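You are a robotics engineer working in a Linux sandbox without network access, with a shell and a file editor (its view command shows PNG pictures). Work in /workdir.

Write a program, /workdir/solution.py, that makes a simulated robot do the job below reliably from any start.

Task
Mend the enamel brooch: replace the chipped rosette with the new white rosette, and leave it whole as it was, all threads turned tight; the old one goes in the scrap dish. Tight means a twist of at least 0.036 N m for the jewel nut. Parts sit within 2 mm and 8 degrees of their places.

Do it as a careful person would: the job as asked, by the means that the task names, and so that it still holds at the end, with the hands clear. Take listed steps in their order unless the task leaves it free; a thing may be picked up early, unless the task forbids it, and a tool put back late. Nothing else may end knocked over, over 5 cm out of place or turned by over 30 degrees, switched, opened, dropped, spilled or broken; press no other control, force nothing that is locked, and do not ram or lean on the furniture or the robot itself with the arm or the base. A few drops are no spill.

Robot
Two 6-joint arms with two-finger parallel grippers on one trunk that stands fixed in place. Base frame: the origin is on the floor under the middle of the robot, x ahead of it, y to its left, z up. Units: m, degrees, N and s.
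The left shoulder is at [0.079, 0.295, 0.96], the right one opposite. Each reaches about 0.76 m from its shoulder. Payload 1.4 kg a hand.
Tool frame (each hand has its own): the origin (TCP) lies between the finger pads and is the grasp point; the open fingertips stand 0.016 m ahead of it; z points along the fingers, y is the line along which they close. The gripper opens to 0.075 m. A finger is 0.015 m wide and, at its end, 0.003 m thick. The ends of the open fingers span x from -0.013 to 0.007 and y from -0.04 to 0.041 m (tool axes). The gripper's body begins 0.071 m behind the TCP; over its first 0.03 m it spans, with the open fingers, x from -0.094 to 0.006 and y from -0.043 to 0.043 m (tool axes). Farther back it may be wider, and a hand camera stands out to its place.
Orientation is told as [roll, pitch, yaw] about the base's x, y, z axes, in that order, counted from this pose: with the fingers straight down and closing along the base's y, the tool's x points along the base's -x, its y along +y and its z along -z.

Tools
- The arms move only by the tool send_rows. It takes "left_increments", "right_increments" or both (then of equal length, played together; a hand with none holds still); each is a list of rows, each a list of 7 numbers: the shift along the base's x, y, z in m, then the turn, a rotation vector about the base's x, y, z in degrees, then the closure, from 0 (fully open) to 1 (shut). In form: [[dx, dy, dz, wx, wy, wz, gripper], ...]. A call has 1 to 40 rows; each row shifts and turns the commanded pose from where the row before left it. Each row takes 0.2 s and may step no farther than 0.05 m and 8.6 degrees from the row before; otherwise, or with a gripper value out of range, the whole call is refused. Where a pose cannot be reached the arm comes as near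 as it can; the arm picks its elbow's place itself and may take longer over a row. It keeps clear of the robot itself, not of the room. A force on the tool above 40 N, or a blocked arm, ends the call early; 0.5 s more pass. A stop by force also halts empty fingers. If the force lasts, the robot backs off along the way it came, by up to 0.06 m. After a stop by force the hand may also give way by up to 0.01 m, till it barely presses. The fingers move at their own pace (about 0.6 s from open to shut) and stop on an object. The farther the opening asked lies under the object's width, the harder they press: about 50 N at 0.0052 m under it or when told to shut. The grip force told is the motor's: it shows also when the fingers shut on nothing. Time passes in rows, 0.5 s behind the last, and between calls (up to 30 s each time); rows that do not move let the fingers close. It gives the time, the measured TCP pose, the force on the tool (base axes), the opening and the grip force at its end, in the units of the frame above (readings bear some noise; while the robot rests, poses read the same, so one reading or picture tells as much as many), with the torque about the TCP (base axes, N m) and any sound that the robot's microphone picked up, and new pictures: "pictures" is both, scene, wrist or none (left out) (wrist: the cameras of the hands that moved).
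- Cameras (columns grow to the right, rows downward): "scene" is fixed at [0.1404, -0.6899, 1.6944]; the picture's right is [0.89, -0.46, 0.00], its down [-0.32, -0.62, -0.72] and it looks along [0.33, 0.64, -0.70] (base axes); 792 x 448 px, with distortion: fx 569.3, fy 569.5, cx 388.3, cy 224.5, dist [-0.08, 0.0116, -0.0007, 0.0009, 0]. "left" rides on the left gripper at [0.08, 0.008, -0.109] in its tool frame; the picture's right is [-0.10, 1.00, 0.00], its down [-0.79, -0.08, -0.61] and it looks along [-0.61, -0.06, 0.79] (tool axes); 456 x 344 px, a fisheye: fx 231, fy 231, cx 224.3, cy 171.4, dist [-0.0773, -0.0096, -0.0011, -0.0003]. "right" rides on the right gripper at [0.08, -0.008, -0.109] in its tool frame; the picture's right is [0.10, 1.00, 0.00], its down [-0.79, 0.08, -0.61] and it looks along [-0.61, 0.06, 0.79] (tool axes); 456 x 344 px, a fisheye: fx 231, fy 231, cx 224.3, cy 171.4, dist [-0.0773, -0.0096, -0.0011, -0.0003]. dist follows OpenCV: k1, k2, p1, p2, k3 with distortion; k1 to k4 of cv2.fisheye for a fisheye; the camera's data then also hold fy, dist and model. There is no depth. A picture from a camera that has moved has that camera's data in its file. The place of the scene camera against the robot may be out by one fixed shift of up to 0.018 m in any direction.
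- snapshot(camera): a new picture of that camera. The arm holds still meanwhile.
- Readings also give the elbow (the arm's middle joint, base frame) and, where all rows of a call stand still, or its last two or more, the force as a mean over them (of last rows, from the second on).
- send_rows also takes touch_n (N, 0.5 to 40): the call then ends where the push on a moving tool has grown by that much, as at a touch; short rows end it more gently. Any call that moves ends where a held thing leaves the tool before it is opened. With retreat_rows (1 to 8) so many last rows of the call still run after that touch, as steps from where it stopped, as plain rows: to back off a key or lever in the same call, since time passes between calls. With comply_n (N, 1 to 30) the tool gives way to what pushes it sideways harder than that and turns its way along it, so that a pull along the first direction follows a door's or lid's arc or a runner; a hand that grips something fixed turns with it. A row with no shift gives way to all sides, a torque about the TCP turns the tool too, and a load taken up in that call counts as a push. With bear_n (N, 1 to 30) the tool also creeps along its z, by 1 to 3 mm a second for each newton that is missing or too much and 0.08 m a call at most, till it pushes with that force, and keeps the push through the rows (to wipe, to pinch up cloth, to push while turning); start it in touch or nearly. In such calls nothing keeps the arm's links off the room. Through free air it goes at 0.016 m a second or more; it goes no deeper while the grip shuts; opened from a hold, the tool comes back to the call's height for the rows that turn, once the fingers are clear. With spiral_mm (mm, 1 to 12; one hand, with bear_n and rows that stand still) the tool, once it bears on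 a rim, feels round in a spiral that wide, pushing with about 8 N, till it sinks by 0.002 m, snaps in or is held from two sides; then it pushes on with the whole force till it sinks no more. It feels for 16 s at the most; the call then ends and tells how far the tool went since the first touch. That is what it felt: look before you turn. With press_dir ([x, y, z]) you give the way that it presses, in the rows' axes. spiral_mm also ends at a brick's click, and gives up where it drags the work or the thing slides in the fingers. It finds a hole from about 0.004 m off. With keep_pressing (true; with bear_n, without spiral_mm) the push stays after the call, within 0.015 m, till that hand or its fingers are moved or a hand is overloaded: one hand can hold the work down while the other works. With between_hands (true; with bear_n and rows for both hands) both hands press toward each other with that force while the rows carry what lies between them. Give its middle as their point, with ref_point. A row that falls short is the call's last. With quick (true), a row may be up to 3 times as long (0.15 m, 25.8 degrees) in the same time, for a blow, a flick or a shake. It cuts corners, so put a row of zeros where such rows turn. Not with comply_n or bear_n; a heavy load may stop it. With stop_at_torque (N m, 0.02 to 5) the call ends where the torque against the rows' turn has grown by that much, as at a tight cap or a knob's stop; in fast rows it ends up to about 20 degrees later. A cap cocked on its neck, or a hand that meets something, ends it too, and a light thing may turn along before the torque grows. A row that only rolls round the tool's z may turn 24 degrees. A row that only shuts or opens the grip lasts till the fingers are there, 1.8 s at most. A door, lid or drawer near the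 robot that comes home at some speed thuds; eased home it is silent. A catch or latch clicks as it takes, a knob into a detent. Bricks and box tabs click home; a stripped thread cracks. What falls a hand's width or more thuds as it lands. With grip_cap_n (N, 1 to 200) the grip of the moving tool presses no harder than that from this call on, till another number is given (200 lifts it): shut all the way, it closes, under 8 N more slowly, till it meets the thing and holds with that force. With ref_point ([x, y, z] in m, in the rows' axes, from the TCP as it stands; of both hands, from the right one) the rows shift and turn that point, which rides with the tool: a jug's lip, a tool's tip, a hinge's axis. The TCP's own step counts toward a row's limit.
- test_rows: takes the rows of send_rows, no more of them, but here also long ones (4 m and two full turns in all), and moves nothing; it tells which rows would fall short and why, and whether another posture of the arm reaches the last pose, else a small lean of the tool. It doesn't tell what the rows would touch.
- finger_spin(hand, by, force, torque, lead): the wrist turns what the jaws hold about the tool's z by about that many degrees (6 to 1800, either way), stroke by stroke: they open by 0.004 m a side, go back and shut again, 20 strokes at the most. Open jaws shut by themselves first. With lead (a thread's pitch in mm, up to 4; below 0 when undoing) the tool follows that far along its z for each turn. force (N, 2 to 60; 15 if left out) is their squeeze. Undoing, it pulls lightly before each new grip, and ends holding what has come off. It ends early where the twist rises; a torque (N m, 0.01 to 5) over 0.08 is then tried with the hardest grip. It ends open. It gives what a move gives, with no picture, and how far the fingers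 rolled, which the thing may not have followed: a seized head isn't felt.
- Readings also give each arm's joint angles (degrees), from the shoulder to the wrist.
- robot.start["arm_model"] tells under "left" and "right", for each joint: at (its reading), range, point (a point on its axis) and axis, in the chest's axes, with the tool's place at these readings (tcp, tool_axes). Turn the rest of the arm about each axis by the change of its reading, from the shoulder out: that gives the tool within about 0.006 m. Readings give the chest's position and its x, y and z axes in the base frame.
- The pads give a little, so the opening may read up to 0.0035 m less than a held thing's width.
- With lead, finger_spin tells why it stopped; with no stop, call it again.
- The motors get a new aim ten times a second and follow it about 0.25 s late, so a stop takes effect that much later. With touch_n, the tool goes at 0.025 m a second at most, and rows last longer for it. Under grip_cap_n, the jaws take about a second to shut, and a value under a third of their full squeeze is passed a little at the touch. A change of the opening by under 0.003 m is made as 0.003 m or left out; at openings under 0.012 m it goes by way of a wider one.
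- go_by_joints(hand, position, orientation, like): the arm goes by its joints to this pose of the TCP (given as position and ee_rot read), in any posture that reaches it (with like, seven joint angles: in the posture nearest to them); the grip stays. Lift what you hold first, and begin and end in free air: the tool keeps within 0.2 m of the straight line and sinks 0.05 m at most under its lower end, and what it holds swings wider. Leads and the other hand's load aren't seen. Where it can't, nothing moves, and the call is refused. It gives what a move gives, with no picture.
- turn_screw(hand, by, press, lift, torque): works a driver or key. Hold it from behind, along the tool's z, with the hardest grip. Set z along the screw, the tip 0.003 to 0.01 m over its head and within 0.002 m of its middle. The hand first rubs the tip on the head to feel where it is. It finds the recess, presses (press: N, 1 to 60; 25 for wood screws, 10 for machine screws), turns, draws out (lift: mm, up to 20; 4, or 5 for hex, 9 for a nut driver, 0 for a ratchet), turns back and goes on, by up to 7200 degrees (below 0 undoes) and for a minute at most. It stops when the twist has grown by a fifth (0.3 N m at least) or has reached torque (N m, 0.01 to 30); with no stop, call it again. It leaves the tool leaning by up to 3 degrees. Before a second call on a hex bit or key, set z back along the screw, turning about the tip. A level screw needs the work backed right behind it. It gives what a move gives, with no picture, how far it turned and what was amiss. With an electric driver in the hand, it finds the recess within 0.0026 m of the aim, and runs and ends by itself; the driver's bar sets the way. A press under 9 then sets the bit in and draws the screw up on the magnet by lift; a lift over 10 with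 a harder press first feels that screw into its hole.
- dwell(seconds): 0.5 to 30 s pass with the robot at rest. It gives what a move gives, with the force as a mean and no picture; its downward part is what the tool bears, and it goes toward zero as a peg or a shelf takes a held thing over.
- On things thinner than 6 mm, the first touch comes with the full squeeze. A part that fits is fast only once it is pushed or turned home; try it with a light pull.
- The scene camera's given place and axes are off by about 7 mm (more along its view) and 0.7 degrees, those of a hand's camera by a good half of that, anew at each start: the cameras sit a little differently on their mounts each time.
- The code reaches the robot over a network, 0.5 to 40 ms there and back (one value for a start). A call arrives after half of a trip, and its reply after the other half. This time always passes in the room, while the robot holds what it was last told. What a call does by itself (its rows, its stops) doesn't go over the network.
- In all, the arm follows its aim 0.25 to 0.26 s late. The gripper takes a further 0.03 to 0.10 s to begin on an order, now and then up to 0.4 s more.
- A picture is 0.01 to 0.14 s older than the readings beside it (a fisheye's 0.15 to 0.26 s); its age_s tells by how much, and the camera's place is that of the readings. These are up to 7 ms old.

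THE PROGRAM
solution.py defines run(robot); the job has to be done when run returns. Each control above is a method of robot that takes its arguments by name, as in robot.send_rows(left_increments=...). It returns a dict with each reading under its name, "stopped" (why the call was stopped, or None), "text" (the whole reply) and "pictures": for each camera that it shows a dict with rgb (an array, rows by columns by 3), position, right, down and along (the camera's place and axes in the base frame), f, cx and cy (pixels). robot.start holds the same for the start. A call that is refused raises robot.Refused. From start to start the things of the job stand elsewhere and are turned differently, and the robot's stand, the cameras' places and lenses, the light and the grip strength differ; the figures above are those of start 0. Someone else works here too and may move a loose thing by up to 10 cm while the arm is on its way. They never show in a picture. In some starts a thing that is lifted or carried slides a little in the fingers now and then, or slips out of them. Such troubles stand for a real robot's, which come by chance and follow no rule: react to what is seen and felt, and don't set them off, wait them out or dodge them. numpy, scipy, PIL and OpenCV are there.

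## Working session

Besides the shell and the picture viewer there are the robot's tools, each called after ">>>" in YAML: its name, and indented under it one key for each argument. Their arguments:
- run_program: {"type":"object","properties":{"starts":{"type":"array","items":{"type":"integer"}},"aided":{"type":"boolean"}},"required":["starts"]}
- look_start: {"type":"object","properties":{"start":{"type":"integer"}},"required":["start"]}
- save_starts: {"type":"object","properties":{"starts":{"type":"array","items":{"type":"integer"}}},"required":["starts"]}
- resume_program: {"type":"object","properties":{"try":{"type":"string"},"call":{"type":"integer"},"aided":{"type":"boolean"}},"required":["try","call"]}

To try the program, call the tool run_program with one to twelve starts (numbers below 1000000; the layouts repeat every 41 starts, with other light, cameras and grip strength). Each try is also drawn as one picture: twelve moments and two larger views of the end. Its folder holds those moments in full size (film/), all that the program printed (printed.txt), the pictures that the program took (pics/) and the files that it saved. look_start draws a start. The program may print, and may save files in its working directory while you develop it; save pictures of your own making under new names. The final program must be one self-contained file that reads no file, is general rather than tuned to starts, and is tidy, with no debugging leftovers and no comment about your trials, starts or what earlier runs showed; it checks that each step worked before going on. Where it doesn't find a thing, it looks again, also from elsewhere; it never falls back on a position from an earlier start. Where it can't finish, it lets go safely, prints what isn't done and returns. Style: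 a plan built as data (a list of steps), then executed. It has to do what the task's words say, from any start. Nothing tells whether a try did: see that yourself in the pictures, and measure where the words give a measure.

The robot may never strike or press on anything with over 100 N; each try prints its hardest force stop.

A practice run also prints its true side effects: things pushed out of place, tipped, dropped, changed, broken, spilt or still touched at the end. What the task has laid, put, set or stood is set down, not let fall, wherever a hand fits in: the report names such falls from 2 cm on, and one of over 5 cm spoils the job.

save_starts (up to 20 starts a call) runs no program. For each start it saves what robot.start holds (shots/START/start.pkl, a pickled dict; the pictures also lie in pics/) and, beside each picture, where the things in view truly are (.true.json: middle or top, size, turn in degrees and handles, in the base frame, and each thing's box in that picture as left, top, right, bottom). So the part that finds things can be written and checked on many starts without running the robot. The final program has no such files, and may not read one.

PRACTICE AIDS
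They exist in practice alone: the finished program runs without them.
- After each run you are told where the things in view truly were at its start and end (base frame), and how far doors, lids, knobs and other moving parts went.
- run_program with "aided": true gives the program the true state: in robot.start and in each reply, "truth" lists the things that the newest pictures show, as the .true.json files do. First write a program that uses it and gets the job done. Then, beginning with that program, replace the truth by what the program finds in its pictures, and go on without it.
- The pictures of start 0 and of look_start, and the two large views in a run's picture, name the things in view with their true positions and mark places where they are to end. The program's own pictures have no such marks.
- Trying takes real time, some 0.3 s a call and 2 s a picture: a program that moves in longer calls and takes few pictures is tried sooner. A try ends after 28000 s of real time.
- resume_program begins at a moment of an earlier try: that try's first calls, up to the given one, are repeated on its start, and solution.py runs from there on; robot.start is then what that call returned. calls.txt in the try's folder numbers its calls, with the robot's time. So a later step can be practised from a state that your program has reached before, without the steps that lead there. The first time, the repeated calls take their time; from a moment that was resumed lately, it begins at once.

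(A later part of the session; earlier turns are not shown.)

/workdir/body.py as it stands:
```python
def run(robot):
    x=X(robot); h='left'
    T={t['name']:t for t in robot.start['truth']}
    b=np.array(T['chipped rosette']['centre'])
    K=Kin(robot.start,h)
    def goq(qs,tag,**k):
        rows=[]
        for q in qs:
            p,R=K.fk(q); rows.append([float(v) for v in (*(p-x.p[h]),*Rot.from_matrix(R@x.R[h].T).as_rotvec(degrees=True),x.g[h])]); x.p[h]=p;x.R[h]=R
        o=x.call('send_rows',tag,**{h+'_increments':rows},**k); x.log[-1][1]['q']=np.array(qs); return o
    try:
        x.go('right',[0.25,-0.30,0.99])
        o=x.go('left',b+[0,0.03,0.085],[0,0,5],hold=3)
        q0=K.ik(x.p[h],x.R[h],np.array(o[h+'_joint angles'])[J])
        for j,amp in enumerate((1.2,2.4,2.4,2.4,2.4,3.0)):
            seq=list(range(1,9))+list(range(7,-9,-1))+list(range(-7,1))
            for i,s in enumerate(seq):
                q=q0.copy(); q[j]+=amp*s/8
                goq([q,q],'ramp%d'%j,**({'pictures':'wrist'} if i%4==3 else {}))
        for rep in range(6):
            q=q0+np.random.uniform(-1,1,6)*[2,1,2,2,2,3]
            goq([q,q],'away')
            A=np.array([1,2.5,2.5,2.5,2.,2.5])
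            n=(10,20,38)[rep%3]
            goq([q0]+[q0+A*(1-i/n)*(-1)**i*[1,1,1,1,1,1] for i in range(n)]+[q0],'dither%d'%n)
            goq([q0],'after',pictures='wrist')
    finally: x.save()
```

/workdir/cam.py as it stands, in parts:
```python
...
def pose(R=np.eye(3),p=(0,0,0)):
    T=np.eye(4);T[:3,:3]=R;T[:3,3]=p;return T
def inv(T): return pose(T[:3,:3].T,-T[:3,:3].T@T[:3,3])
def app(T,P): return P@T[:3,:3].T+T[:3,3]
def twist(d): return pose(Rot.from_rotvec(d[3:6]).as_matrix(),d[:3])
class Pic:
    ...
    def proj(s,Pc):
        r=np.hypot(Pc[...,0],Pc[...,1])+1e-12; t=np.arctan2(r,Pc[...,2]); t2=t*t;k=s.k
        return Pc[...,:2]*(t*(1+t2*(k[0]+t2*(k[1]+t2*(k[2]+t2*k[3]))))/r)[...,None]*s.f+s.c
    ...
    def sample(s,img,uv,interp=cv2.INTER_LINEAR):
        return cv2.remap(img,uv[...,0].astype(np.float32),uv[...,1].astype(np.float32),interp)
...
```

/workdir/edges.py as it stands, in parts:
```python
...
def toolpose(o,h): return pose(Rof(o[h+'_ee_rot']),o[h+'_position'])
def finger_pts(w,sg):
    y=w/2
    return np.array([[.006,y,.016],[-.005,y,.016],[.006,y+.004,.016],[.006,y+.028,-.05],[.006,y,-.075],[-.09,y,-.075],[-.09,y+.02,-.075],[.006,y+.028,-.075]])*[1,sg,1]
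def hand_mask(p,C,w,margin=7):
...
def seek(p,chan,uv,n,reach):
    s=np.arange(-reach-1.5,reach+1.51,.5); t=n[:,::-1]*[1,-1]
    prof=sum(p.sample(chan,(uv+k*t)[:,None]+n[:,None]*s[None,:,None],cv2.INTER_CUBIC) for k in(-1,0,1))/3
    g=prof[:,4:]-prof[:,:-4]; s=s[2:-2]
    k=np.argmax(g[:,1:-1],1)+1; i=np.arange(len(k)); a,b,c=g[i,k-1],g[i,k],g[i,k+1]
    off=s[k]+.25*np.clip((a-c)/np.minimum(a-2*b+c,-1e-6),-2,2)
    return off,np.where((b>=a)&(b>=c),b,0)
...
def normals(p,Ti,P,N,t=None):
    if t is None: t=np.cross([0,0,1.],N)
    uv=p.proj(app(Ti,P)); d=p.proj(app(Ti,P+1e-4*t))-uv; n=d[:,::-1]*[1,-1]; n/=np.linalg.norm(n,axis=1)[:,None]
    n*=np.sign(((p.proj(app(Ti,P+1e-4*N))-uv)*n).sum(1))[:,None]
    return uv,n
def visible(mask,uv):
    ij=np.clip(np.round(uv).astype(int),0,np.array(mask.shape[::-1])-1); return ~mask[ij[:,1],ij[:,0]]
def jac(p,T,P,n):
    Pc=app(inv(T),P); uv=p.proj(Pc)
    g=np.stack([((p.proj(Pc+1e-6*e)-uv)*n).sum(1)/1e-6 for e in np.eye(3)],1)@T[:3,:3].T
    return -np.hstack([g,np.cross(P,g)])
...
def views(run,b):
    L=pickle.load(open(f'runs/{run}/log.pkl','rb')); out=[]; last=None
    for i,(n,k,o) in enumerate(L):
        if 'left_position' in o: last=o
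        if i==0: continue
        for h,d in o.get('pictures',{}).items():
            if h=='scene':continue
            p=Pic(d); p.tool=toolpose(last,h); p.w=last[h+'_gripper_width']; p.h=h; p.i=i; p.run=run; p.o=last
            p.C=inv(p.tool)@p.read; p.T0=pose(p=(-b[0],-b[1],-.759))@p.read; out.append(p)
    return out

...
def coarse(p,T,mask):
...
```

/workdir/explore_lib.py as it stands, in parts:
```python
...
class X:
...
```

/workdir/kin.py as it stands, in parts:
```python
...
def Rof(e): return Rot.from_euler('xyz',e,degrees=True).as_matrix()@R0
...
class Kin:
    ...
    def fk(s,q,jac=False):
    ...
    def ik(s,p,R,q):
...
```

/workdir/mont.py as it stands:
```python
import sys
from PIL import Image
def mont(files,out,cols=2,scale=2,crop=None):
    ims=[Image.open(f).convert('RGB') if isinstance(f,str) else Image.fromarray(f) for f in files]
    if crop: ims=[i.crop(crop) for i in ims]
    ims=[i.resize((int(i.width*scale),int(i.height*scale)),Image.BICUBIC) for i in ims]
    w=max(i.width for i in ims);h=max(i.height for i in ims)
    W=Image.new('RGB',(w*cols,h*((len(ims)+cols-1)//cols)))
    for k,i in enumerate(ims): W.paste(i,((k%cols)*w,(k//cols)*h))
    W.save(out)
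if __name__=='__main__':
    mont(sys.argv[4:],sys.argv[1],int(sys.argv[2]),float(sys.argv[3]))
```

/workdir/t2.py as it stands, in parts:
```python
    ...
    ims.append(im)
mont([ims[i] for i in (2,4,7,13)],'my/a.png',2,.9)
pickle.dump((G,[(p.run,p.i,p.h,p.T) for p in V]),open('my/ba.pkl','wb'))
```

>>> run_program:
  starts: [2]
  aided: true

```text
start 2: the program crashed; ended at 185 s after 196 calls; force stops 0; side effects: none; picture: runs/007_start2/film.png
truly, at the start (base frame, m): new white rosette middle [0.368, 0.125, 0.77], turned -80.0 degrees; pink rosette middle [0.408, 0.03, 0.794], turned -90.0 degrees; yellow rosette middle [0.408, 0.03, 0.8], turned -90.0 degrees; jewel nut middle [0.408, 0.03, 0.809], turned -90.0 degrees; chipped rosette middle [0.408, 0.03, 0.789], turned -90.0 degrees; scrap dish top [0.428, -0.13, 0.763], turned 180.0 degrees; brooch back middle [0.397, 0.03, 0.791], turned -90.0 degrees; scrap dish middle [0.428, -0.13, 0.768], turned -90.0 degrees; brooch board middle [0.408, 0.03, 0.766], turned -90.0 degrees; orange earring card middle [0.58, 0.25, 0.753], turned -85.0 degrees; brooch leaflet middle [0.652, -0.02, 0.883], turned -90.0 degrees; padded mailer middle [0.63, -0.32, 0.757], turned -88.0 degrees; purple earring card middle [0.665, 0.245, 0.753], turned -94.0 degrees
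truly, at the end (base frame, m): new white rosette middle [0.368, 0.125, 0.77], turned -80.0 degrees; pink rosette middle [0.408, 0.03, 0.794], turned -90.0 degrees; yellow rosette middle [0.408, 0.03, 0.8], turned -90.0 degrees; jewel nut middle [0.408, 0.03, 0.809], turned -90.0 degrees; chipped rosette middle [0.408, 0.03, 0.789], turned -90.0 degrees; scrap dish top [0.428, -0.13, 0.763], turned 180.0 degrees; brooch back middle [0.397, 0.03, 0.791], turned -90.0 degrees; brooch board middle [0.408, 0.03, 0.766], turned -90.0 degrees; scrap dish middle [0.428, -0.13, 0.768], turned -90.0 degrees; brooch leaflet middle [0.652, -0.02, 0.883], turned -90.0 degrees; orange earring card middle [0.58, 0.25, 0.753], turned -85.0 degrees; purple earring card middle [0.665, 0.245, 0.753], turned -94.0 degrees; scarf middle [0.464, -0.544, 0.773], its own corners [[0.435, -0.571, 0.755], [0.385, -0.63, 0.797], [0.397, -0.458, 0.75], [0.499, -0.441, 0.75]], 23% lying open; green earring card middle [0.75, 0.25, 0.753], turned -88.0 degrees; thank you card middle [0.65, 0.375, 0.75], turned -94.0 degrees; padded mailer middle [0.63, -0.32, 0.757], turned -88.0 degrees
 right cmd [ 0.25 -0.3   0.99] err mm [3.9 4.2 0.8] rot [0.4, 0.3, -1.2] F [2.3, -1.0, 1.3] w 0.075 None t 1.9
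 left cmd [0.408 0.06  0.874] err mm [-5.2  5.4  3.7] rot [-0.3, 0.9, 4.8] F [-4.6, 4.0, -1.3] w 0.075 None t 4.3
Traceback (most recent call last):
  File "solution.py", line 80, in run
    goq([q0]+[q0+A*(1-i/n)*(-1)**i*[1,1,1,1,1,1] for i in range(n)]+[q0],'dither%d'%n)
    ~~~^^^^^^^^^^^^^^^^^^^^^^^^^^^^^^^^^^^^^^^^^^^^^^^^^^^^^^^^^^^^^^^^^^^^^^^^^^^^^^^
  File "solution.py", line 65, in goq
    o=x.call('send_rows',tag,**{h+'_increments':rows},**k); x.log[-1][1]['q']=np.array(qs); return o
  File "solution.py", line 43, in call
    o=getattr(s.r,name)(**k); s.last=o if 'left_position' in o else s.last
Refused: row 3 steps farther than a row can; nothing moved
```

```bash
cd /workdir; cat >> edges.py <<'E'

def board_edges(cam):
    P=[];N=[];K=[];Tn=[]
    def line(a,b,n,k,cnt):
        t=(np.arange(cnt)+.5)[:,None]/cnt; P.append(np.array(a)*(1-t)+np.array(b)*t); N.append(np.tile(n,(cnt,1))); K.append(np.full(cnt,k)); Tn.append(np.tile(np.subtract(b,a)/np.linalg.norm(np.subtract(b,a)),(cnt,1)))
    for x,y,z,k in((.1037,.2436,0,0),(.11,.25,-.0013,3)):
        for s in (1,-1):
            if s*cam[0]<x: line((s*x,-y,z),(s*x,y,z),(s,0,0),k,90)
            if s*cam[1]<y: line((-x,s*y,z),(x,s*y,z),(0,s,0),k,36)
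    for c in((-.04,.17),(.05,.095),(.05,.17)):
        a0=np.arctan2(c[1]-cam[1],c[0]-cam[0])
        for da,z,kk in ((np.linspace(-1.4,1.4,16),.0078,1),(np.pi+np.linspace(-1.3,1.3,10),0,2)):
            u=np.stack([np.cos(a0+da),np.sin(a0+da),0*da],1); P.append(np.r_[c,z]+.0119*u);N.append(-u);K.append(np.full(len(da),kk));Tn.append(np.cross([0,0,1],u))
    return np.vstack(P).astype(float),np.vstack(N).astype(float),np.concatenate(K),np.vstack(Tn)
def track(p,T,mask):
    I=p.rgb; ch=[I[...,0]-.55*I[...,2],I[...,0]-I[...,2],I[...,0]-I[...,2],-I[...,1]]
    for reach,sc in ((4,1.5),(3,1),(2,.6),(2,.35),(1.5,.25)):
        P,N,K,t=board_edges(T[:3,3]); uv,n=normals(p,inv(T),P,N,t); ok=visible(mask,uv)
        off=np.zeros(len(P));st=off.copy()
        for k in range(4):
            m=ok&(K==k)
            if m.any(): off[m],st[m]=seek(p,ch[k],uv[m],n[m],reach)
        ok&=st>6; A=jac(p,T,P[ok],n[ok]); r=off[ok]; x=np.zeros(6); w0=np.array([1,2,.5,1])[K[ok]]
        for it in range(6):
            w=w0/(1+((r-A@x)/sc)**2); H=A.T@(A*w[:,None])+np.eye(6)*1e2; x=np.linalg.solve(H,A.T@(w*r))
        T=twist(x)@T
    return T,dict(r=r-A@x,K=K[ok],H=H,uv=(uv+n*off[:,None])[ok])
E
cat > an2.py <<'E'
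import pickle,sys
from edges import *
from kin import *
import matplotlib; matplotlib.use('Agg'); import matplotlib.pyplot as plt
np.set_printoptions(precision=2,suppress=True,linewidth=200,floatmode='fixed',sign=' ')
run='007_start2';h='left'
L=pickle.load(open(f'runs/{run}/log.pkl','rb')); K=Kin(L[0][2],h)
V={p.i:p for p in views(run,(.408,.03))}
def qread(o):
    q=np.array(o[h+'_joint angles'])[J]; p,R,Jm=K.fk(q,True)
    e=np.r_[np.array(o[h+'_position'])-p,Rot.from_matrix(Rof(o[h+'_ee_rot'])@R.T).as_rotvec()]
    W=np.r_[[1/.0001]*3,[1/np.radians(.05)]*3]
    A=np.vstack([Jm*W[:,None],np.eye(6)/np.radians(.05)]); return q+np.degrees(np.linalg.lstsq(A,np.r_[e*W,np.zeros(6)],rcond=None)[0])
D=[];Tprev=None
for i,(n,k,o) in enumerate(L):
    if 'ramp' not in n: continue
    q=qread(o); qt=np.full(6,np.nan)
    if i in V:
        p=V[i]; m=hand_mask(p,p.C,p.w); T=coarse(p,p.T0,m); T,inf=track(p,T,m)
        tool=pose(p=(.408,.03,.759))@T@inv(p.C); qt=K.ik(tool[:3,3],tool[:3,:3],q)
        print(n[-5:],'%.2f'%np.mean(np.abs(inf['r'])<.4),'dp',(tool[:3,3]-p.tool[:3,3])*1e3,'dq',qt-q)
    D.append(np.r_[int(n[-1]),k['q'][-1],q,qt])
D=np.array(D);fig,ax=plt.subplots(2,3,figsize=(16,9))
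for j in range(6):
    d=D[D[:,0]==j];a=ax.flat[j];c=D[0,1+j] if j else D[-1,1]
    a.plot(d[:,1+j]-c,d[:,7+j]-c,'.-');a.plot(d[:,1+j]-c,d[:,13+j]-c-np.nanmean(d[:,13+j]-d[:,7+j]),'ro');a.grid();a.set_title(str(j))
plt.tight_layout();plt.savefig('my/a.png',dpi=90)
E
python3 an2.py
```

```text
Traceback (most recent call last):
  File "/workdir/an2.py", line 4, in <module>
    import matplotlib; matplotlib.use('Agg'); import matplotlib.pyplot as plt
    ^^^^^^^^^^^^^^^^^
ModuleNotFoundError: No module named 'matplotlib'
```

```bash
cd /workdir; cat > plot.py <<'E'
import numpy as np,cv2
COL=[(0,0,200),(220,0,0),(0,150,0),(200,120,0),(150,0,150),(0,150,150)]
def panel(series,title='',W=500,H=380,lines=True):
    im=np.full((H,W,3),255,np.uint8); X=np.concatenate([s[0] for s in series]);Y=np.concatenate([s[1] for s in series])
    x0,x1,y0,y1=np.nanmin(X),np.nanmax(X)+1e-9,np.nanmin(Y),np.nanmax(Y)+1e-9
    f=lambda x,y:(int(45+(x-x0)/(x1-x0)*(W-55)),int(H-25-(y-y0)/(y1-y0)*(H-45)))
    def ticks(a,b):
        st=10**np.floor(np.log10((b-a)/4)); st*=[m for m in(1,2,5,10) if (b-a)/(st*m)<9][0]; return np.arange(np.ceil(a/st),b/st)*st
    for t in ticks(x0,x1): cv2.line(im,f(t,y0),f(t,y1),(220,)*3);cv2.putText(im,'%g'%round(t,6),(f(t,y0)[0]-8,H-8),0,.4,(0,0,0))
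    for t in ticks(y0,y1): cv2.line(im,f(x0,t),f(x1,t),(220,)*3);cv2.putText(im,'%g'%round(t,6),(2,f(x0,t)[1]+4),0,.4,(0,0,0))
    for s,c in zip(series,COL*9):
        P=[f(x,y) for x,y in zip(s[0],s[1]) if np.isfinite(x+y)]
        if lines and len(s)<3: cv2.polylines(im,[np.array(P,np.int32)],False,c,1,cv2.LINE_AA)
        for q in P: cv2.circle(im,q,2 if len(s)<3 else 3,c,-1)
    cv2.putText(im,title,(50,14),0,.5,(0,0,0)); return im
E
python3 - <<'E'
s=open('/workdir/an2.py').read()
s=s.replace("import matplotlib; matplotlib.use('Agg'); import matplotlib.pyplot as plt","from plot import panel\nfrom mont import mont")
s=s[:s.index('D=np.array(D)')]+'''D=np.array(D);ims=[]
for j in range(6):
    d=D[D[:,0]==j];c=D[0,1+j] if j else D[-1,1]
    ims.append(panel([(d[:,1+j]-c,d[:,7+j]-c),(d[:,1+j]-c,d[:,13+j]-c-np.nanmean(d[:,13+j]-d[:,7+j]),0)],str(j)))
mont(ims,'my/a.png',3,1)
'''
open('/workdir/an2.py','w').write(s)
E
python3 an2.py
```

```text
ramp0 0.93 dp [-0.59 -3.87  7.15] dq [ 1.26 -2.25  1.76 -1.60  2.21  1.22]
ramp0 0.93 dp [-0.84 -4.11  6.91] dq [ 1.31 -2.26  1.83 -1.66  2.21  1.25]
ramp0 0.94 dp [-1.39 -5.10  6.83] dq [ 1.45 -2.17  1.71 -1.60  2.17  1.22]
ramp0 0.94 dp [-2.31 -6.42  7.04] dq [ 1.65 -2.21  1.72 -1.60  2.15  1.24]
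ramp0 0.93 dp [-2.20 -6.16  7.06] dq [ 1.60 -2.14  1.62 -1.48  2.11  1.16]
ramp0 0.93 dp [-1.98 -6.17  7.15] dq [ 1.61 -2.09  1.51 -1.40  2.16  1.22]
ramp0 0.93 dp [-1.14 -5.30  6.89] dq [ 1.45 -2.09  1.57 -1.51  2.14  1.12]
ramp0 0.93 dp [-0.44 -4.09  7.00] dq [ 1.25 -2.06  1.50 -1.43  2.12  1.16]
ramp1 0.92 dp [-0.52 -4.36  7.03] dq [ 1.29 -2.16  1.64 -1.56  2.15  1.19]
ramp1 0.92 dp [-0.15 -4.39  6.84] dq [ 1.29 -2.14  1.64 -1.60  2.19  1.24]
ramp1 0.92 dp [-0.30 -4.25  6.40] dq [ 1.28 -2.09  1.67 -1.60  2.20  1.23]
ramp1 0.94 dp [-0.29 -4.27  6.11] dq [ 1.28 -2.00  1.59 -1.56  2.19  1.21]
ramp1 0.93 dp [-0.96 -4.28  5.81] dq [ 1.33 -1.98  1.64 -1.50  2.19  1.24]
ramp1 0.93 dp [-1.00 -4.33  6.35] dq [ 1.37 -2.13  1.77 -1.63  2.29  1.29]
ramp1 0.94 dp [-0.95 -4.20  6.63] dq [ 1.34 -2.22  1.86 -1.67  2.25  1.26]
ramp1 0.93 dp [-0.93 -4.29  6.96] dq [ 1.36 -2.28  1.88 -1.70  2.29  1.29]
ramp2 0.92 dp [-0.03 -4.65  7.31] dq [ 1.31 -2.17  1.58 -1.62  2.19  1.23]
ramp2 0.94 dp [-0.34 -4.55  6.51] dq [ 1.32 -2.27  1.89 -1.87  2.16  1.21]
ramp2 0.94 dp [-0.57 -4.58  6.49] dq [ 1.32 -2.14  1.69 -1.65  2.11  1.19]
ramp2 0.93 dp [-0.84 -4.67  6.63] dq [ 1.37 -2.15  1.70 -1.62  2.20  1.22]
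ramp2 0.94 dp [-1.25 -4.81  7.02] dq [ 1.41 -2.13  1.65 -1.51  2.23  1.24]
ramp2 0.96 dp [-1.57 -4.40  7.01] dq [ 1.36 -2.27  1.93 -1.64  2.22  1.25]
ramp2 0.93 dp [-0.62 -4.29  7.33] dq [ 1.26 -2.07  1.51 -1.41  2.15  1.19]
ramp2 0.89 dp [-0.55 -4.71  7.31] dq [ 1.33 -2.13  1.57 -1.51  2.18  1.23]
ramp3 0.93 dp [-0.67 -4.85  6.83] dq [ 1.38 -2.21  1.78 -1.73  2.23  1.29]
ramp3 0.94 dp [-0.30 -4.68  6.57] dq [ 1.35 -2.22  1.80 -1.82  2.22  1.26]
ramp3 0.93 dp [-0.36 -4.35  6.71] dq [ 1.32 -2.03  1.45 -1.45  2.21  1.24]
ramp3 0.95 dp [-0.69 -4.37  6.83] dq [ 1.33 -2.24  1.80 -1.70  2.20  1.20]
ramp3 0.93 dp [-1.16 -4.70  7.11] dq [ 1.39 -2.22  1.77 -1.60  2.23  1.27]
ramp3 0.92 dp [-1.51 -4.34  7.15] dq [ 1.37 -2.26  1.88 -1.58  2.26  1.25]
ramp3 0.92 dp [-0.95 -4.73  7.18] dq [ 1.35 -2.22  1.80 -1.66  2.21  1.28]
ramp3 0.92 dp [-0.63 -4.78  6.87] dq [ 1.34 -2.11  1.65 -1.62  2.16  1.19]
ramp4 0.92 dp [-1.23 -4.96  6.89] dq [ 1.38 -2.19  1.78 -1.64  2.11  1.25]
ramp4 0.92 dp [-1.32 -4.97  6.98] dq [ 1.41 -2.29  1.96 -1.75  2.14  1.28]
ramp4 0.93 dp [-0.77 -4.63  6.86] dq [ 1.38 -2.32  2.02 -1.87  2.28  1.29]
ramp4 0.92 dp [-0.24 -4.81  7.05] dq [ 1.42 -1.98  1.38 -1.42  2.41  1.26]
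ramp4 0.91 dp [-0.54 -4.20  6.81] dq [ 1.43 -2.18  1.73 -1.63  2.59  1.28]
ramp4 0.91 dp [-0.78 -4.34  6.57] dq [ 1.43 -2.20  1.80 -1.68  2.50  1.25]
ramp4 0.93 dp [-0.89 -4.96  6.73] dq [ 1.43 -2.06  1.54 -1.51  2.28  1.26]
ramp4 0.92 dp [-1.25 -5.74  6.80] dq [ 1.44 -2.23  1.83 -1.78  2.04  1.30]
ramp5 0.93 dp [-0.82 -4.71  6.77] dq [ 1.38 -2.11  1.63 -1.59  2.21  1.05]
ramp5 0.92 dp [-1.28 -5.53  6.83] dq [ 1.51 -2.04  1.50 -1.46  2.26  1.18]
ramp5 0.91 dp [-1.10 -5.34  6.85] dq [ 1.47 -1.98  1.40 -1.38  2.25  1.27]
ramp5 0.92 dp [-1.35 -5.22  6.74] dq [ 1.46 -2.19  1.78 -1.64  2.22  1.34]
ramp5 0.91 dp [-1.40 -5.20  6.93] dq [ 1.48 -2.29  1.90 -1.73  2.26  1.35]
ramp5 0.92 dp [-1.41 -5.41  6.84] dq [ 1.49 -2.22  1.82 -1.68  2.23  1.38]
ramp5 0.92 dp [-1.62 -5.44  7.00] dq [ 1.53 -2.23  1.79 -1.63  2.26  1.21]
ramp5 0.91 dp [-1.31 -5.48  6.94] dq [ 1.49 -2.03  1.48 -1.43  2.20  1.09]
```

View /workdir/my/a.png

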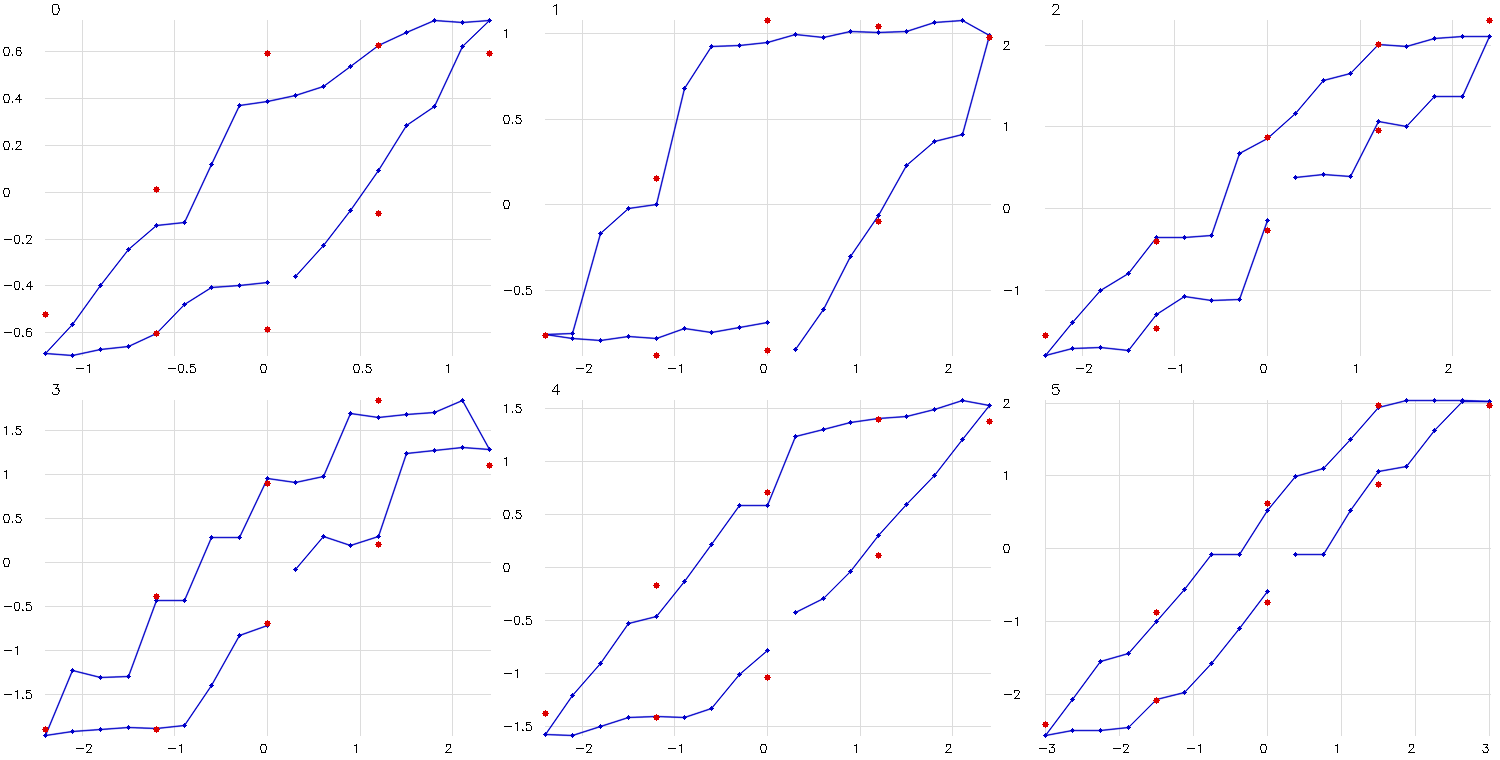

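```bash
cd /workdir; cat > t4.py <<'E'
from edges import *
from mont import mont
import json,glob
ims=[]
for s,h in ((4,'left'),(6,'right'),(19,'left'),(21,'right')):
    d=pickle.load(open(f'shots/{s}/start.pkl','rb')); p=Pic(d['pictures'][h]); C=inv(toolpose(d,h))@p.read
    if s<7: print(h,C.round(4),p.f,p.c,p.k)
    im=cv2.resize(p.rgb[120:230,120:340].astype(np.uint8),None,fx=3.6,fy=3.6,interpolation=cv2.INTER_CUBIC)
    for sg in(1,-1):
        for u in p.proj(app(inv(C),finger_pts(.075,sg))): cv2.circle(im,tuple(int(v) for v in (u-[120,120]+.5)*3.6),3,(0,255,0),-1)
    ims.append(im)
mont(ims,'my/a.png',2,1)
for s in sorted(int(p.split('/')[1]) for p in glob.glob('shots/*')):
    T={}
    for c in ('scene','left','right'):
        for t in json.load(open(f'shots/{s}/pics/000_{c}.true.json'))['things']:
            if 'centre' in t: T[t['name']]=t
    b=np.array(T['brooch board']['centre']); d=pickle.load(open(f'shots/{s}/start.pkl','rb'))
    x=[(n,(np.array(T[n]['centre'])-b).round(3).tolist(),T[n]['yaw']) for n,r in (('scrap dish',(.02,-.16,.002)),('new white rosette',(-.04,.095,.004))) if n in T and np.abs(np.array(T[n]['centre'])-b-r).max()>.0015]
    f=[(d['pictures'][h]['f'],d['pictures'][h]['rgb'].shape) for h in('left','right') if d['pictures'][h]['f']!=231]
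    if x or f: print(s,b,x,f)
E
python3 t4.py
```

```text
left [[-9.780e-02 -7.871e-01 -6.090e-01  7.980e-02]
 [ 9.952e-01 -7.680e-02 -6.050e-02  6.900e-03]
 [ 9.000e-04 -6.120e-01  7.909e-01 -1.090e-01]
 [ 0.000e+00  0.000e+00  0.000e+00  1.000e+00]] [231. 231.] [224.3 171.4] [-0.0773 -0.0096 -0.0011 -0.0003]
right [[ 0.0984 -0.7865 -0.6097  0.0798]
 [ 0.9951  0.0771  0.0612 -0.0077]
 [-0.0012 -0.6127  0.7903 -0.1097]
 [ 0.      0.      0.      1.    ]] [231. 231.] [224.3 171.4] [-0.0773 -0.0096 -0.0011 -0.0003]
15 [0.408 0.13  0.766] [('scrap dish', [0.018, -0.097, 0.002], -92.0)] []
```

View /workdir/my/a.png

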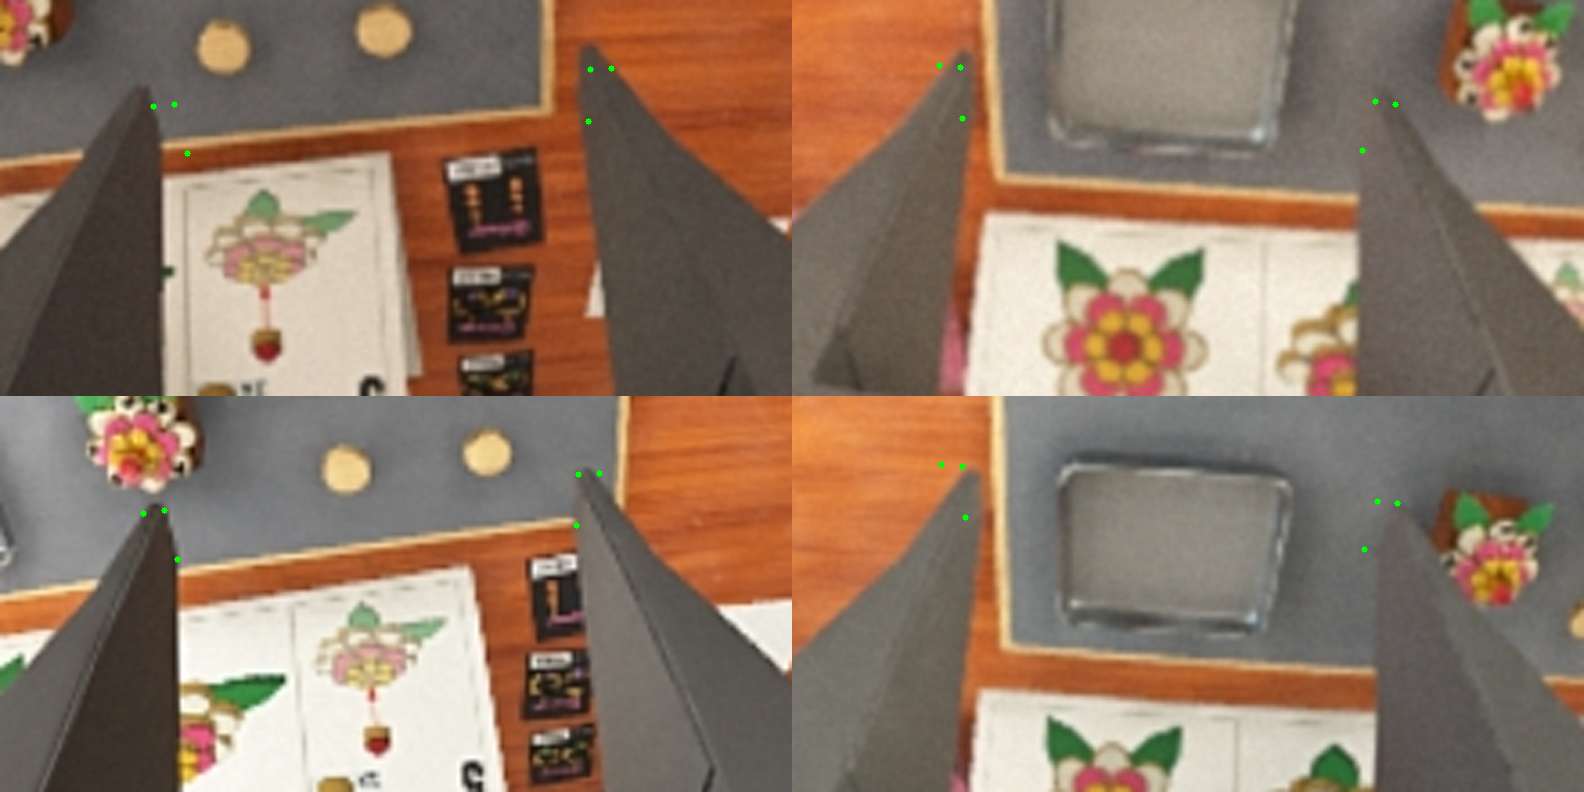

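```bash
cd /workdir; cat > t5.py <<'E'
from edges import *
from mont import mont
import json,glob
np.set_printoptions(precision=2,suppress=True,linewidth=200)
zo=np.linspace(.013,-.030,22); OUT=np.c_[0*zo+.006,.0025+(.013-zo)*.36,zo]
t=np.linspace(0,1,16); INN=np.c_[-.003-.03*t,0*t,.015-.036*t]
TIP=np.array([[.0075,.001,.016]])
M=np.vstack([OUT,INN,TIP]); N=np.vstack([np.tile([0,1,0.],(22,1)),np.tile([0,-1,0.],(16,1)),[[1,0,0]]])
Tn=np.vstack([np.tile([0,.36,-1.],(22,1)),np.tile([-.03,0,-.036],(16,1))*20,[[0,1,0]]])
def model(w):
    f=lambda A,o:np.vstack([A+[0,o,0],(A+[0,o,0])*[1,-1,1]]); return f(M,w/2),f(N,0),f(Tn,0)
def profiles(p,C,reach):
    P,Nn,t=model(p.w); uv,n=normals(p,inv(C),P,Nn,t)
    s=np.arange(-reach-1,reach+1.01,.5); tt=n[:,::-1]*[1,-1]
    prof=sum(p.sample(p.rgb,(uv+k*tt)[:,None]+n[:,None]*s[None,:,None],cv2.INTER_CUBIC) for k in(-.7,0,.7))/3
    return P,uv,n,s[2:-2],prof
def grid(ps,C):
    g=np.arange(-.012,.0121,.001); D=np.stack(np.meshgrid(g,g,g,indexing='ij'),-1).reshape(-1,3); S=-(D**2).sum(1)/.003**2*.5
    for p in ps:
        P,uv,n,s,prof=profiles(p,C,22); G=np.linalg.norm(prof[:,4:]-prof[:,:-4],axis=2)
        flat=np.roll(G,6,1); G=np.tanh(G/25)-np.tanh(flat/25)
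        k=np.clip(np.round((D@jac(p,C,P,n)[:,:3].T-s[0])*2).astype(int),0,len(s)-1); S+=G[np.arange(len(P)),k].sum(1)
    return twist(np.r_[D[np.argmax(S)],0,0,0])@C
def meas(p,C,reach):
    P,uv,n,s,prof=profiles(p,C,reach); g=np.linalg.norm(prof[:,4:]-prof[:,:-4],axis=2)
    k=np.argmax(g[:,1:-1],1)+1; i=np.arange(len(k)); a,b,c=g[i,k-1],g[i,k],g[i,k+1]
    off=s[k]+.25*np.clip((a-c)/np.minimum(a-2*b+c,-1e-6),-2,2); st=np.where((b>=a)&(b>=c),b,0)
    return P,uv,n,off,st**2/(st**2+25**2)*(st>9)
def refine(ps,C,C0,reach,sc):
    AA=[];oo=[];ww=[]
    for p in ps:
        P,uv,n,off,w=meas(p,C,reach); AA.append(jac(p,C,P,n));oo.append(off);ww.append(w); p.uv=uv; p.gain=((p.proj(app(inv(C),P+1e-5*model(p.w)[1]))-uv)*n).sum(1)/1e-5
    A=np.vstack(AA);o=np.concatenate(oo);w0=np.concatenate(ww); X=C@inv(C0); x0=np.r_[X[:3,3],Rot.from_matrix(X[:3,:3]).as_rotvec()]
    Pr=np.diag([1/.003**2]*3+[1/.005**2]*3)*.5**2; x=np.zeros(6)
    for it in range(6):
        w=w0/(1+((o-A@x)/sc)**2); x=np.linalg.solve(A.T@(A*w[:,None])+Pr,A.T@(w*o)-Pr@x0)
    return twist(x)@C,(o-A@x).reshape(len(ps),-1),w.reshape(len(ps),-1)
NOM={h:None for h in('left','right')}
S=[]
for s in sorted(int(p.split('/')[1]) for p in glob.glob('shots/*')):
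    d=pickle.load(open(f'shots/{s}/start.pkl','rb'))
    for h in('left','right'):
        p=Pic(d['pictures'][h]); p.w=d[h+'_gripper_width']; S.append(dict(ps=[p],C0=inv(toolpose(d,h))@p.read,h=h,s=s))
for h in NOM:
    A=np.array([e['C0'] for e in S if e['h']==h]); NOM[h]=pose(Rot.from_matrix(A[:,:3,:3]).mean().as_matrix(),A[:,:3,3].mean(0)); print(h,NOM[h][:3,3]*1e3,A[:,:3,3].std(0)*1e3)
V=views('005_start2',(.408,.03)); S.append(dict(ps=[p for p in V if .01<p.w],h='left',s=-2))
V=views('006_start3',(.358,.03)); S.append(dict(ps=[p for p in V if .01<p.w and p.h=='left'],h='left',s=-3));S.append(dict(ps=[p for p in V if .01<p.w and p.h=='right'],h='right',s=-3))
for e in S: e['C0']=NOM[e['h']]
for rep,(reach,sc) in enumerate([(4,2),(4,1.5),(3,1),(2.5,.7),(2,.5),(2,.4),(2,.3),(2,.3)]):
    R=[];W=[];Gn=[]
    for e in S:
        if rep in(0,2,4): e['C']=grid(e['ps'],e['C0'])
        for it in range(2): e['C'],r,w=refine(e['ps'],e['C'],e['C0'],reach,sc)
        e['r']=r;e['w']=w
        R.append((r/np.array([p.gain for p in e['ps']])).reshape(-1,len(M)));W.append(w.reshape(-1,len(M)))
    R=np.vstack(R);W=np.vstack(W); d=(R*W).sum(0)/W.sum(0); M+=N*d[:,None]
    D=np.array([(e['C']@inv(e['C0']))[:3,3] for e in S[:-3]]); 
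    print(rep,np.abs(d).max()*1e3,np.median(D,0)*1e3,D.std(0)*1e3,np.median(np.abs(np.concatenate([e['r'][e['w']>.05] for e in S]))))
    m=np.median(D,0); M[:,0]-=m[0]; M[:,2]-=m[2]
    for e in S: e['C']=twist(np.r_[-m[0],0,-m[2],0,0,0])@e['C']
print((M*1e3).T)
for e in S[4:8]+S[-3:]: print(e['s'],e['h'],(e['C']@inv(e['C0']))[:3,3]*1e3,e['w'].sum().round(), np.array([np.median(np.abs(r)) for r in e['r']]))
ims=[]
for e in [S[i] for i in(8,13,38,43)]:
    p=e['ps'][0]; im=cv2.resize(p.rgb[120:230,120:340].astype(np.uint8),None,fx=3.6,fy=3.6,interpolation=cv2.INTER_CUBIC)
    for u in p.uv: cv2.circle(im,tuple(int(v) for v in (u-[120,120]+.5)*3.6),1,(0,255,0),-1)
    ims.append(im)
mont(ims,'my/a.png',2,.8)
pickle.dump((M,NOM),open('my/finger.pkl','wb'))
E
python3 t5.py
```

```text
left [  80.03    7.7  -108.75] [1.09 0.83 0.45]
right [  80.07   -7.85 -109.5 ] [0.47 0.24 0.51]
0 2.210949241605066 [2.6  0.47 0.07] [3.18 2.71 3.97] 0.6134847624795845
1 0.24137205239124043 [-0.03  0.44  0.23] [3.2  2.73 4.1 ] 0.2278791658314174
2 0.20343614876504332 [-0.    0.42  0.19] [3.16 2.68 3.88] 0.1904727345660962
3 0.0766315571498512 [0.03 0.42 0.07] [3.15 2.68 3.89] 0.17812664177463142
4 0.05810671884677336 [-0.03  0.41  0.11] [3.15 2.68 3.84] 0.1733495781613421
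5 0.029309870472571487 [0.01 0.42 0.01] [3.15 2.69 3.83] 0.16858952089633622
6 0.017970897785548293 [-0.01  0.43 -0.07] [3.13 2.69 3.75] 0.16047752560593354
7 0.01321281676526402 [0.   0.43 0.  ] [3.13 2.69 3.73] 0.16014042462818823
[[  3.43   3.43   3.43   3.43   3.43   3.43   3.43   3.43   3.43   3.43   3.43   3.43   3.43   3.43   3.43   3.43   3.43   3.43   3.43   3.43   3.43   3.43  -5.57  -7.57  -9.57 -11.57 -13.57 -15.57
  -17.57 -19.57 -21.57 -23.57 -25.57 -27.57 -29.57 -31.57 -33.57 -35.57   5.76]
 [  5.1    5.49   5.84   6.22   6.59   6.96   7.33   7.66   8.04   8.4    8.93   9.64  10.48  11.34  12.2   13.03  13.89  14.77  15.59  16.45  17.3   18.15  -0.17  -0.25  -0.27  -0.26  -0.31  -0.33
   -0.3   -0.19  -0.07   0.04   0.14   0.26   0.36   0.48   0.62   0.71   1.  ]
 [ 12.39  10.35   8.3    6.25   4.2    2.16   0.11  -1.94  -3.99  -6.04  -8.08 -10.13 -12.18 -14.23 -16.27 -18.32 -20.37 -22.42 -24.46 -26.51 -28.56 -30.61  14.39  11.99   9.59   7.19   4.79   2.39
   -0.01  -2.41  -4.81  -7.21  -9.61 -12.01 -14.41 -16.81 -19.21 -21.61  15.39]]
2 left [-1.39 -3.22 -6.17] 40.0 [0.15]
2 right [ 1.42 -1.86  2.54] 33.0 [0.32]
3 left [-1.19  0.52 -3.17] 52.0 [0.1]
3 right [ 2.28  1.46 -3.95] 43.0 [0.16]
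-2 left [-1.32 -3.26 -5.96] 294.0 [0.12 0.21 0.21 0.25 0.54 0.69 0.2  0.3  0.42]
-3 left [-1.18  0.35 -3.02] 357.0 [0.19 0.72 0.24 0.15 0.15 0.16 0.12 0.19]
-3 right [ 2.37  1.55 -4.1 ] 681.0 [0.22 0.15 0.12 0.21 0.15 0.14 0.16 0.18 0.15 0.15 0.17 0.17 0.21 0.18]
```

View /workdir/my/a.png

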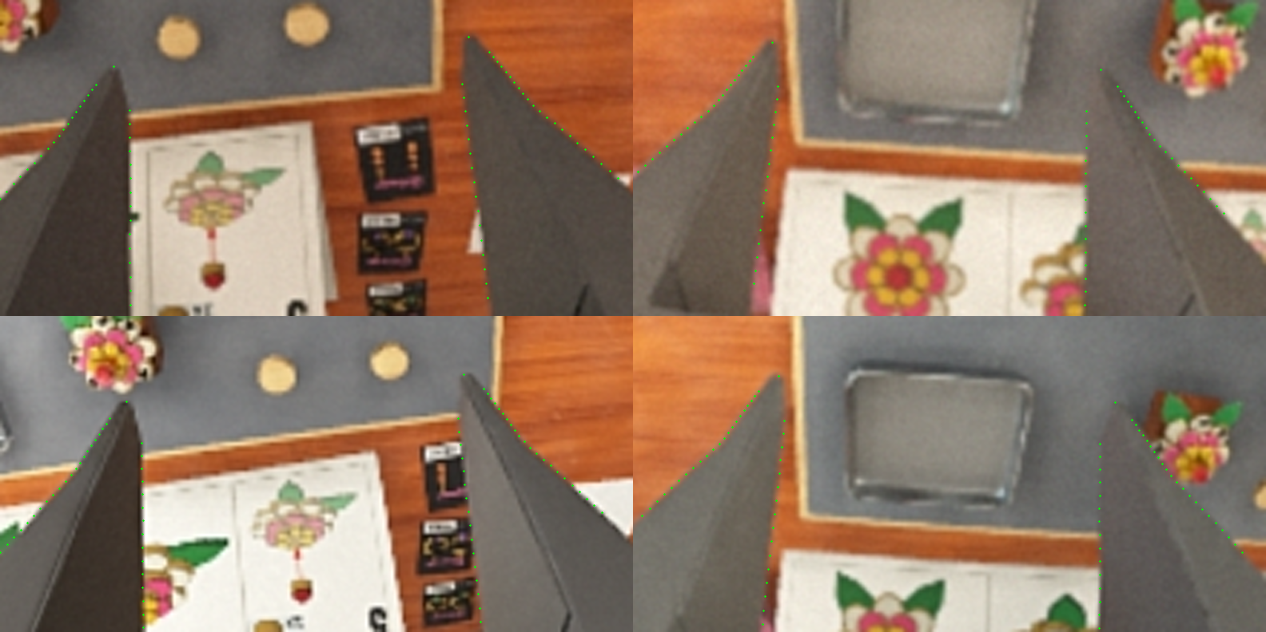

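```bash
cd /workdir; python3 - <<'E'
s=open('/workdir/t5.py').read()
s=s.replace("    for e in S: e['C']=twist(np.r_[-m[0]","    M[:22,0]=min(.0062,M[0,0]+.001)\n    for e in S: e['C']=twist(np.r_[-m[0]").replace("(2,.3),(2,.3)]","(2,.3),(2,.3),(2,.3),(2,.3),(2,.3),(2,.3)]")
open('/workdir/t5.py','w').write(s)
E
python3 t5.py | tail -15; python3 - <<'E'
import sys; sys.path.insert(0,'/workdir')
from edges import *
np.set_printoptions(precision=2,suppress=True,linewidth=200)
for r in('007_start2','006_start3'):
    V=[p for p in views(r,(0,0)) if p.h=='left']; A=np.array([p.C[:3,3] for p in V])*1e3; print(A.mean(0),A.std(0)); print(A[:8].T)
import glob
print(np.array([(inv(toolpose(d,'left'))@Pic(d['pictures']['left']).read)[:3,3]*1e3 for d in [pickle.load(open(f'shots/{s}/start.pkl','rb')) for s in range(20)]]).T)
E
```

```text
10 0.057646359588902206 [0.19 0.35 0.3 ] [3.05 2.65 3.78] 0.1393801685008772
11 0.04254047505432431 [0.14 0.34 0.18] [3.04 2.65 3.79] 0.13623021291365542
[[  6.2    6.2    6.2    6.2    6.2    6.2    6.2    6.2    6.2    6.2    6.2    6.2    6.2    6.2    6.2    6.2    6.2    6.2    6.2    6.2    6.2    6.2  -11.53 -13.53 -15.53 -17.53 -19.53 -21.53
  -23.53 -25.53 -27.53 -29.53 -31.53 -33.53 -35.53 -37.53 -39.53 -41.53   3.12]
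 [  4.47   4.85   5.19   5.55   5.89   6.23   6.59   6.98   7.54   8.29   9.14   9.97  10.83  11.67  12.52  13.37  14.2   15.06  15.88  16.73  17.57  18.42  -0.44  -0.5   -0.51  -0.48  -0.35  -0.24
   -0.13  -0.04   0.09   0.15   0.29   0.4    0.52   0.62   0.74   0.82   1.  ]
 [  4.08   2.03  -0.02  -2.07  -4.11  -6.16  -8.21 -10.26 -12.3  -14.35 -16.4  -18.45 -20.49 -22.54 -24.59 -26.64 -28.68 -30.73 -32.78 -34.83 -36.87 -38.92   6.08   3.68   1.28  -1.12  -3.52  -5.92
   -8.32 -10.72 -13.12 -15.52 -17.92 -20.32 -22.72 -25.12 -27.52 -29.92   7.08]]
2 left [-1.32 -3.32 -6.27] 39.0 [0.16]
2 right [ 1.29 -1.84  2.23] 36.0 [0.29]
3 left [-1.15  0.4  -3.03] 49.0 [0.15]
3 right [ 2.16  1.46 -4.03] 50.0 [0.14]
-2 left [-1.34 -3.19 -6.18] 336.0 [0.14 0.19 0.19 0.23 0.25 0.43 0.17 0.23 0.32]
-3 left [-1.08  0.31 -3.22] 390.0 [0.14 0.39 0.14 0.08 0.12 0.16 0.1  0.18]
-3 right [ 2.31  1.17 -4.11] 723.0 [0.16 0.14 0.15 0.15 0.11 0.12 0.11 0.15 0.16 0.17 0.18 0.17 0.19 0.16]
[  78.89    6.76 -108.72] [0.22 0.16 0.14]
[[  79.     78.62   78.81   79.1    79.21   78.89   79.12   78.99]
 [   6.65    6.63    6.77    6.77    6.47    6.91    6.4     6.72]
 [-108.51 -108.67 -108.87 -108.76 -108.56 -108.79 -108.8  -108.6 ]]
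[  79.03    7.29 -108.62] [0.56 0.88 0.17]
[[  79.06   79.23   79.04   78.65   79.05   78.37   78.93   80.53]
 [   6.52    7.14    6.75    8.06    6.85    7.74    6.93    6.2 ]
 [-108.57 -108.71 -108.55 -108.73 -108.76 -108.87 -108.65 -108.64]]
[[  81.13   79.75   78.68   78.92   79.83   79.4    79.07   79.24   78.92   79.95   80.78   76.56   78.9    81.23   80.07   79.4    79.97   81.27   79.79   81.69]
 [   8.38    6.36    6.91    6.76    6.91    8.96    6.97    6.58    7.44    6.83    6.88    6.73    7.34    7.67    8.7     6.92    7.17    8.6     8.24    8.86]
 [-108.87 -108.89 -108.82 -108.98 -109.02 -108.82 -108.9  -108.86 -108.91 -108.67 -108.71 -106.05 -108.9  -108.4  -108.85 -108.78 -108.95 -108.91 -108.28 -108.56]]
```

```bash
cd /workdir; python3 - <<'E'
s=open('/workdir/t5.py').read()
a=s.index("    m=np.median(D,0)"); b=s.index("print((M*1e3).T)")
s=s[:a]+s[b:]
s=s.replace("OUT=np.c_[0*zo+.006,.0025+(.013-zo)*.36,zo]","OUT=np.c_[0*zo+.0065,np.interp(zo,[-.03,-.011,.013],[.0158,.0081,.0040]),zo]")
s=s.replace("TIP=np.array([[.0075,.001,.016]])","TIP=np.array([[.0056,.0013,.016]])").replace("INN=np.c_[-.003-.03*t,0*t,.015-.036*t]","INN=np.c_[-.0055-.03*t,0*t,.0145-.036*t]")
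s=s.replace("M+=N*d[:,None]","M+=N*d[:,None]*(1 if rep<2 else 1.5)")
open('/workdir/t5.py','w').write(s)
E
python3 t5.py | tail -18
```

```text
7 0.0029178884470051165 [1.08 0.43 1.2 ] [3.08 2.67 3.83] 0.13191120734494088
8 0.0026326977568699524 [1.08 0.43 1.18] [3.08 2.67 3.83] 0.13162085801626255
9 0.0026987956390062246 [1.08 0.43 1.17] [3.08 2.67 3.83] 0.1309870756954362
10 0.002411420130333768 [1.09 0.43 1.16] [3.08 2.67 3.83] 0.13236948436993817
11 0.0025349201117950064 [1.1  0.42 1.14] [3.08 2.67 3.83] 0.13240234526108582
[[  6.5    6.5    6.5    6.5    6.5    6.5    6.5    6.5    6.5    6.5    6.5    6.5    6.5    6.5    6.5    6.5    6.5    6.5    6.5    6.5    6.5    6.5   -5.5   -7.5   -9.5  -11.5  -13.5  -15.5
  -17.5  -19.5  -21.5  -23.5  -25.5  -27.5  -29.5  -31.5  -33.5  -35.5    7.36]
 [  3.58   3.95   4.32   4.68   5.09   5.43   5.79   6.15   6.5    6.85   7.23   7.73   8.44   9.29  10.13  10.98  11.83  12.68  13.55  14.38  15.23  16.07  -0.19  -0.23  -0.24  -0.24  -0.29  -0.28
   -0.23  -0.08   0.01   0.14   0.23   0.35   0.42   0.57   0.69   0.79   1.3 ]
 [ 13.    10.95   8.9    6.86   4.81   2.76   0.71  -1.33  -3.38  -5.43  -7.48  -9.52 -11.57 -13.62 -15.67 -17.71 -19.76 -21.81 -23.86 -25.9  -27.95 -30.    14.5   12.1    9.7    7.3    4.9    2.5
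    0.1   -2.3   -4.7   -7.1   -9.5  -11.9  -14.3  -16.7  -19.1  -21.5   16.  ]]
2 left [-0.21 -3.24 -5.13] 37.0 [0.2]
2 right [ 2.26 -1.76  3.8 ] 32.0 [0.29]
3 left [-0.06  0.47 -1.96] 52.0 [0.1]
3 right [ 3.29  1.44 -2.96] 46.0 [0.13]
-2 left [-0.25 -3.11 -4.93] 337.0 [0.13 0.22 0.18 0.19 0.26 0.25 0.17 0.26 0.33]
-3 left [-0.05  0.37 -1.91] 418.0 [0.12 0.2  0.16 0.09 0.11 0.13 0.08 0.11]
-3 right [ 3.41  1.24 -3.02] 740.0 [0.17 0.13 0.13 0.15 0.09 0.12 0.18 0.14 0.13 0.15 0.14 0.14 0.17 0.14]
```

```bash
cd /workdir; python3 - <<'E'
s=open('/workdir/body.py').read()
a=s.index("        for j,amp"); b=s.index("    finally")
s=s[:a]+'''        W=np.array([.4,1.4,.7,.7,.9,.7])
        for rep in range(2):
          for sg in(1,-1):
            goq([q0-sg*W*1.0-sg*.8*np.array([.5,1,1,1,1,1])]*3+[q0-sg*W*.3]*2,'back')
            for i in range(16):
                A=W*(1+.13*i)+.12*i
                goq([q0+sg*A,q0+sg*W*(i/16-.3)*.8],'pulse%d'%sg)
        for rep in range(9):
            q=q0+np.random.uniform(-1,1,6)*[2,1,2,2,2,3]
            goq([q,q],'away')
            A=np.array([1,2.2,1.8,1.8,2.,2.])*[1,1,-1,1,1,1]
            n=(10,20,38)[rep%3]
            goq([q0]+[q0+A*(1-i/n)*(-1)**i for i in range(n)]+[q0],'dither%d'%n)
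'''+s[b:]
open('/workdir/body.py','w').write(s)
s=open('/workdir/an2.py').read()
a=s.index("D=[];Tprev")
s=s[:a].replace("run='007_start2'","run=sys.argv[1]").replace("V={p.i","#")+'''
q0=None
for i,(n,k,o) in enumerate(L):
    if k is None or 'q' not in k: continue
    q=qread(o)
    if q0 is None: q0=L[-1][1]['q'][-1]
    if 'away' not in n and (i<37 or 'dither' in n): print(n[10:].ljust(8),k['q'][0]-q0,q-q0)
'''
open('/workdir/an3.py','w').write(s)
E
cat kin.py explore_lib.py body.py > solution.py
```

```text
(no output)
```

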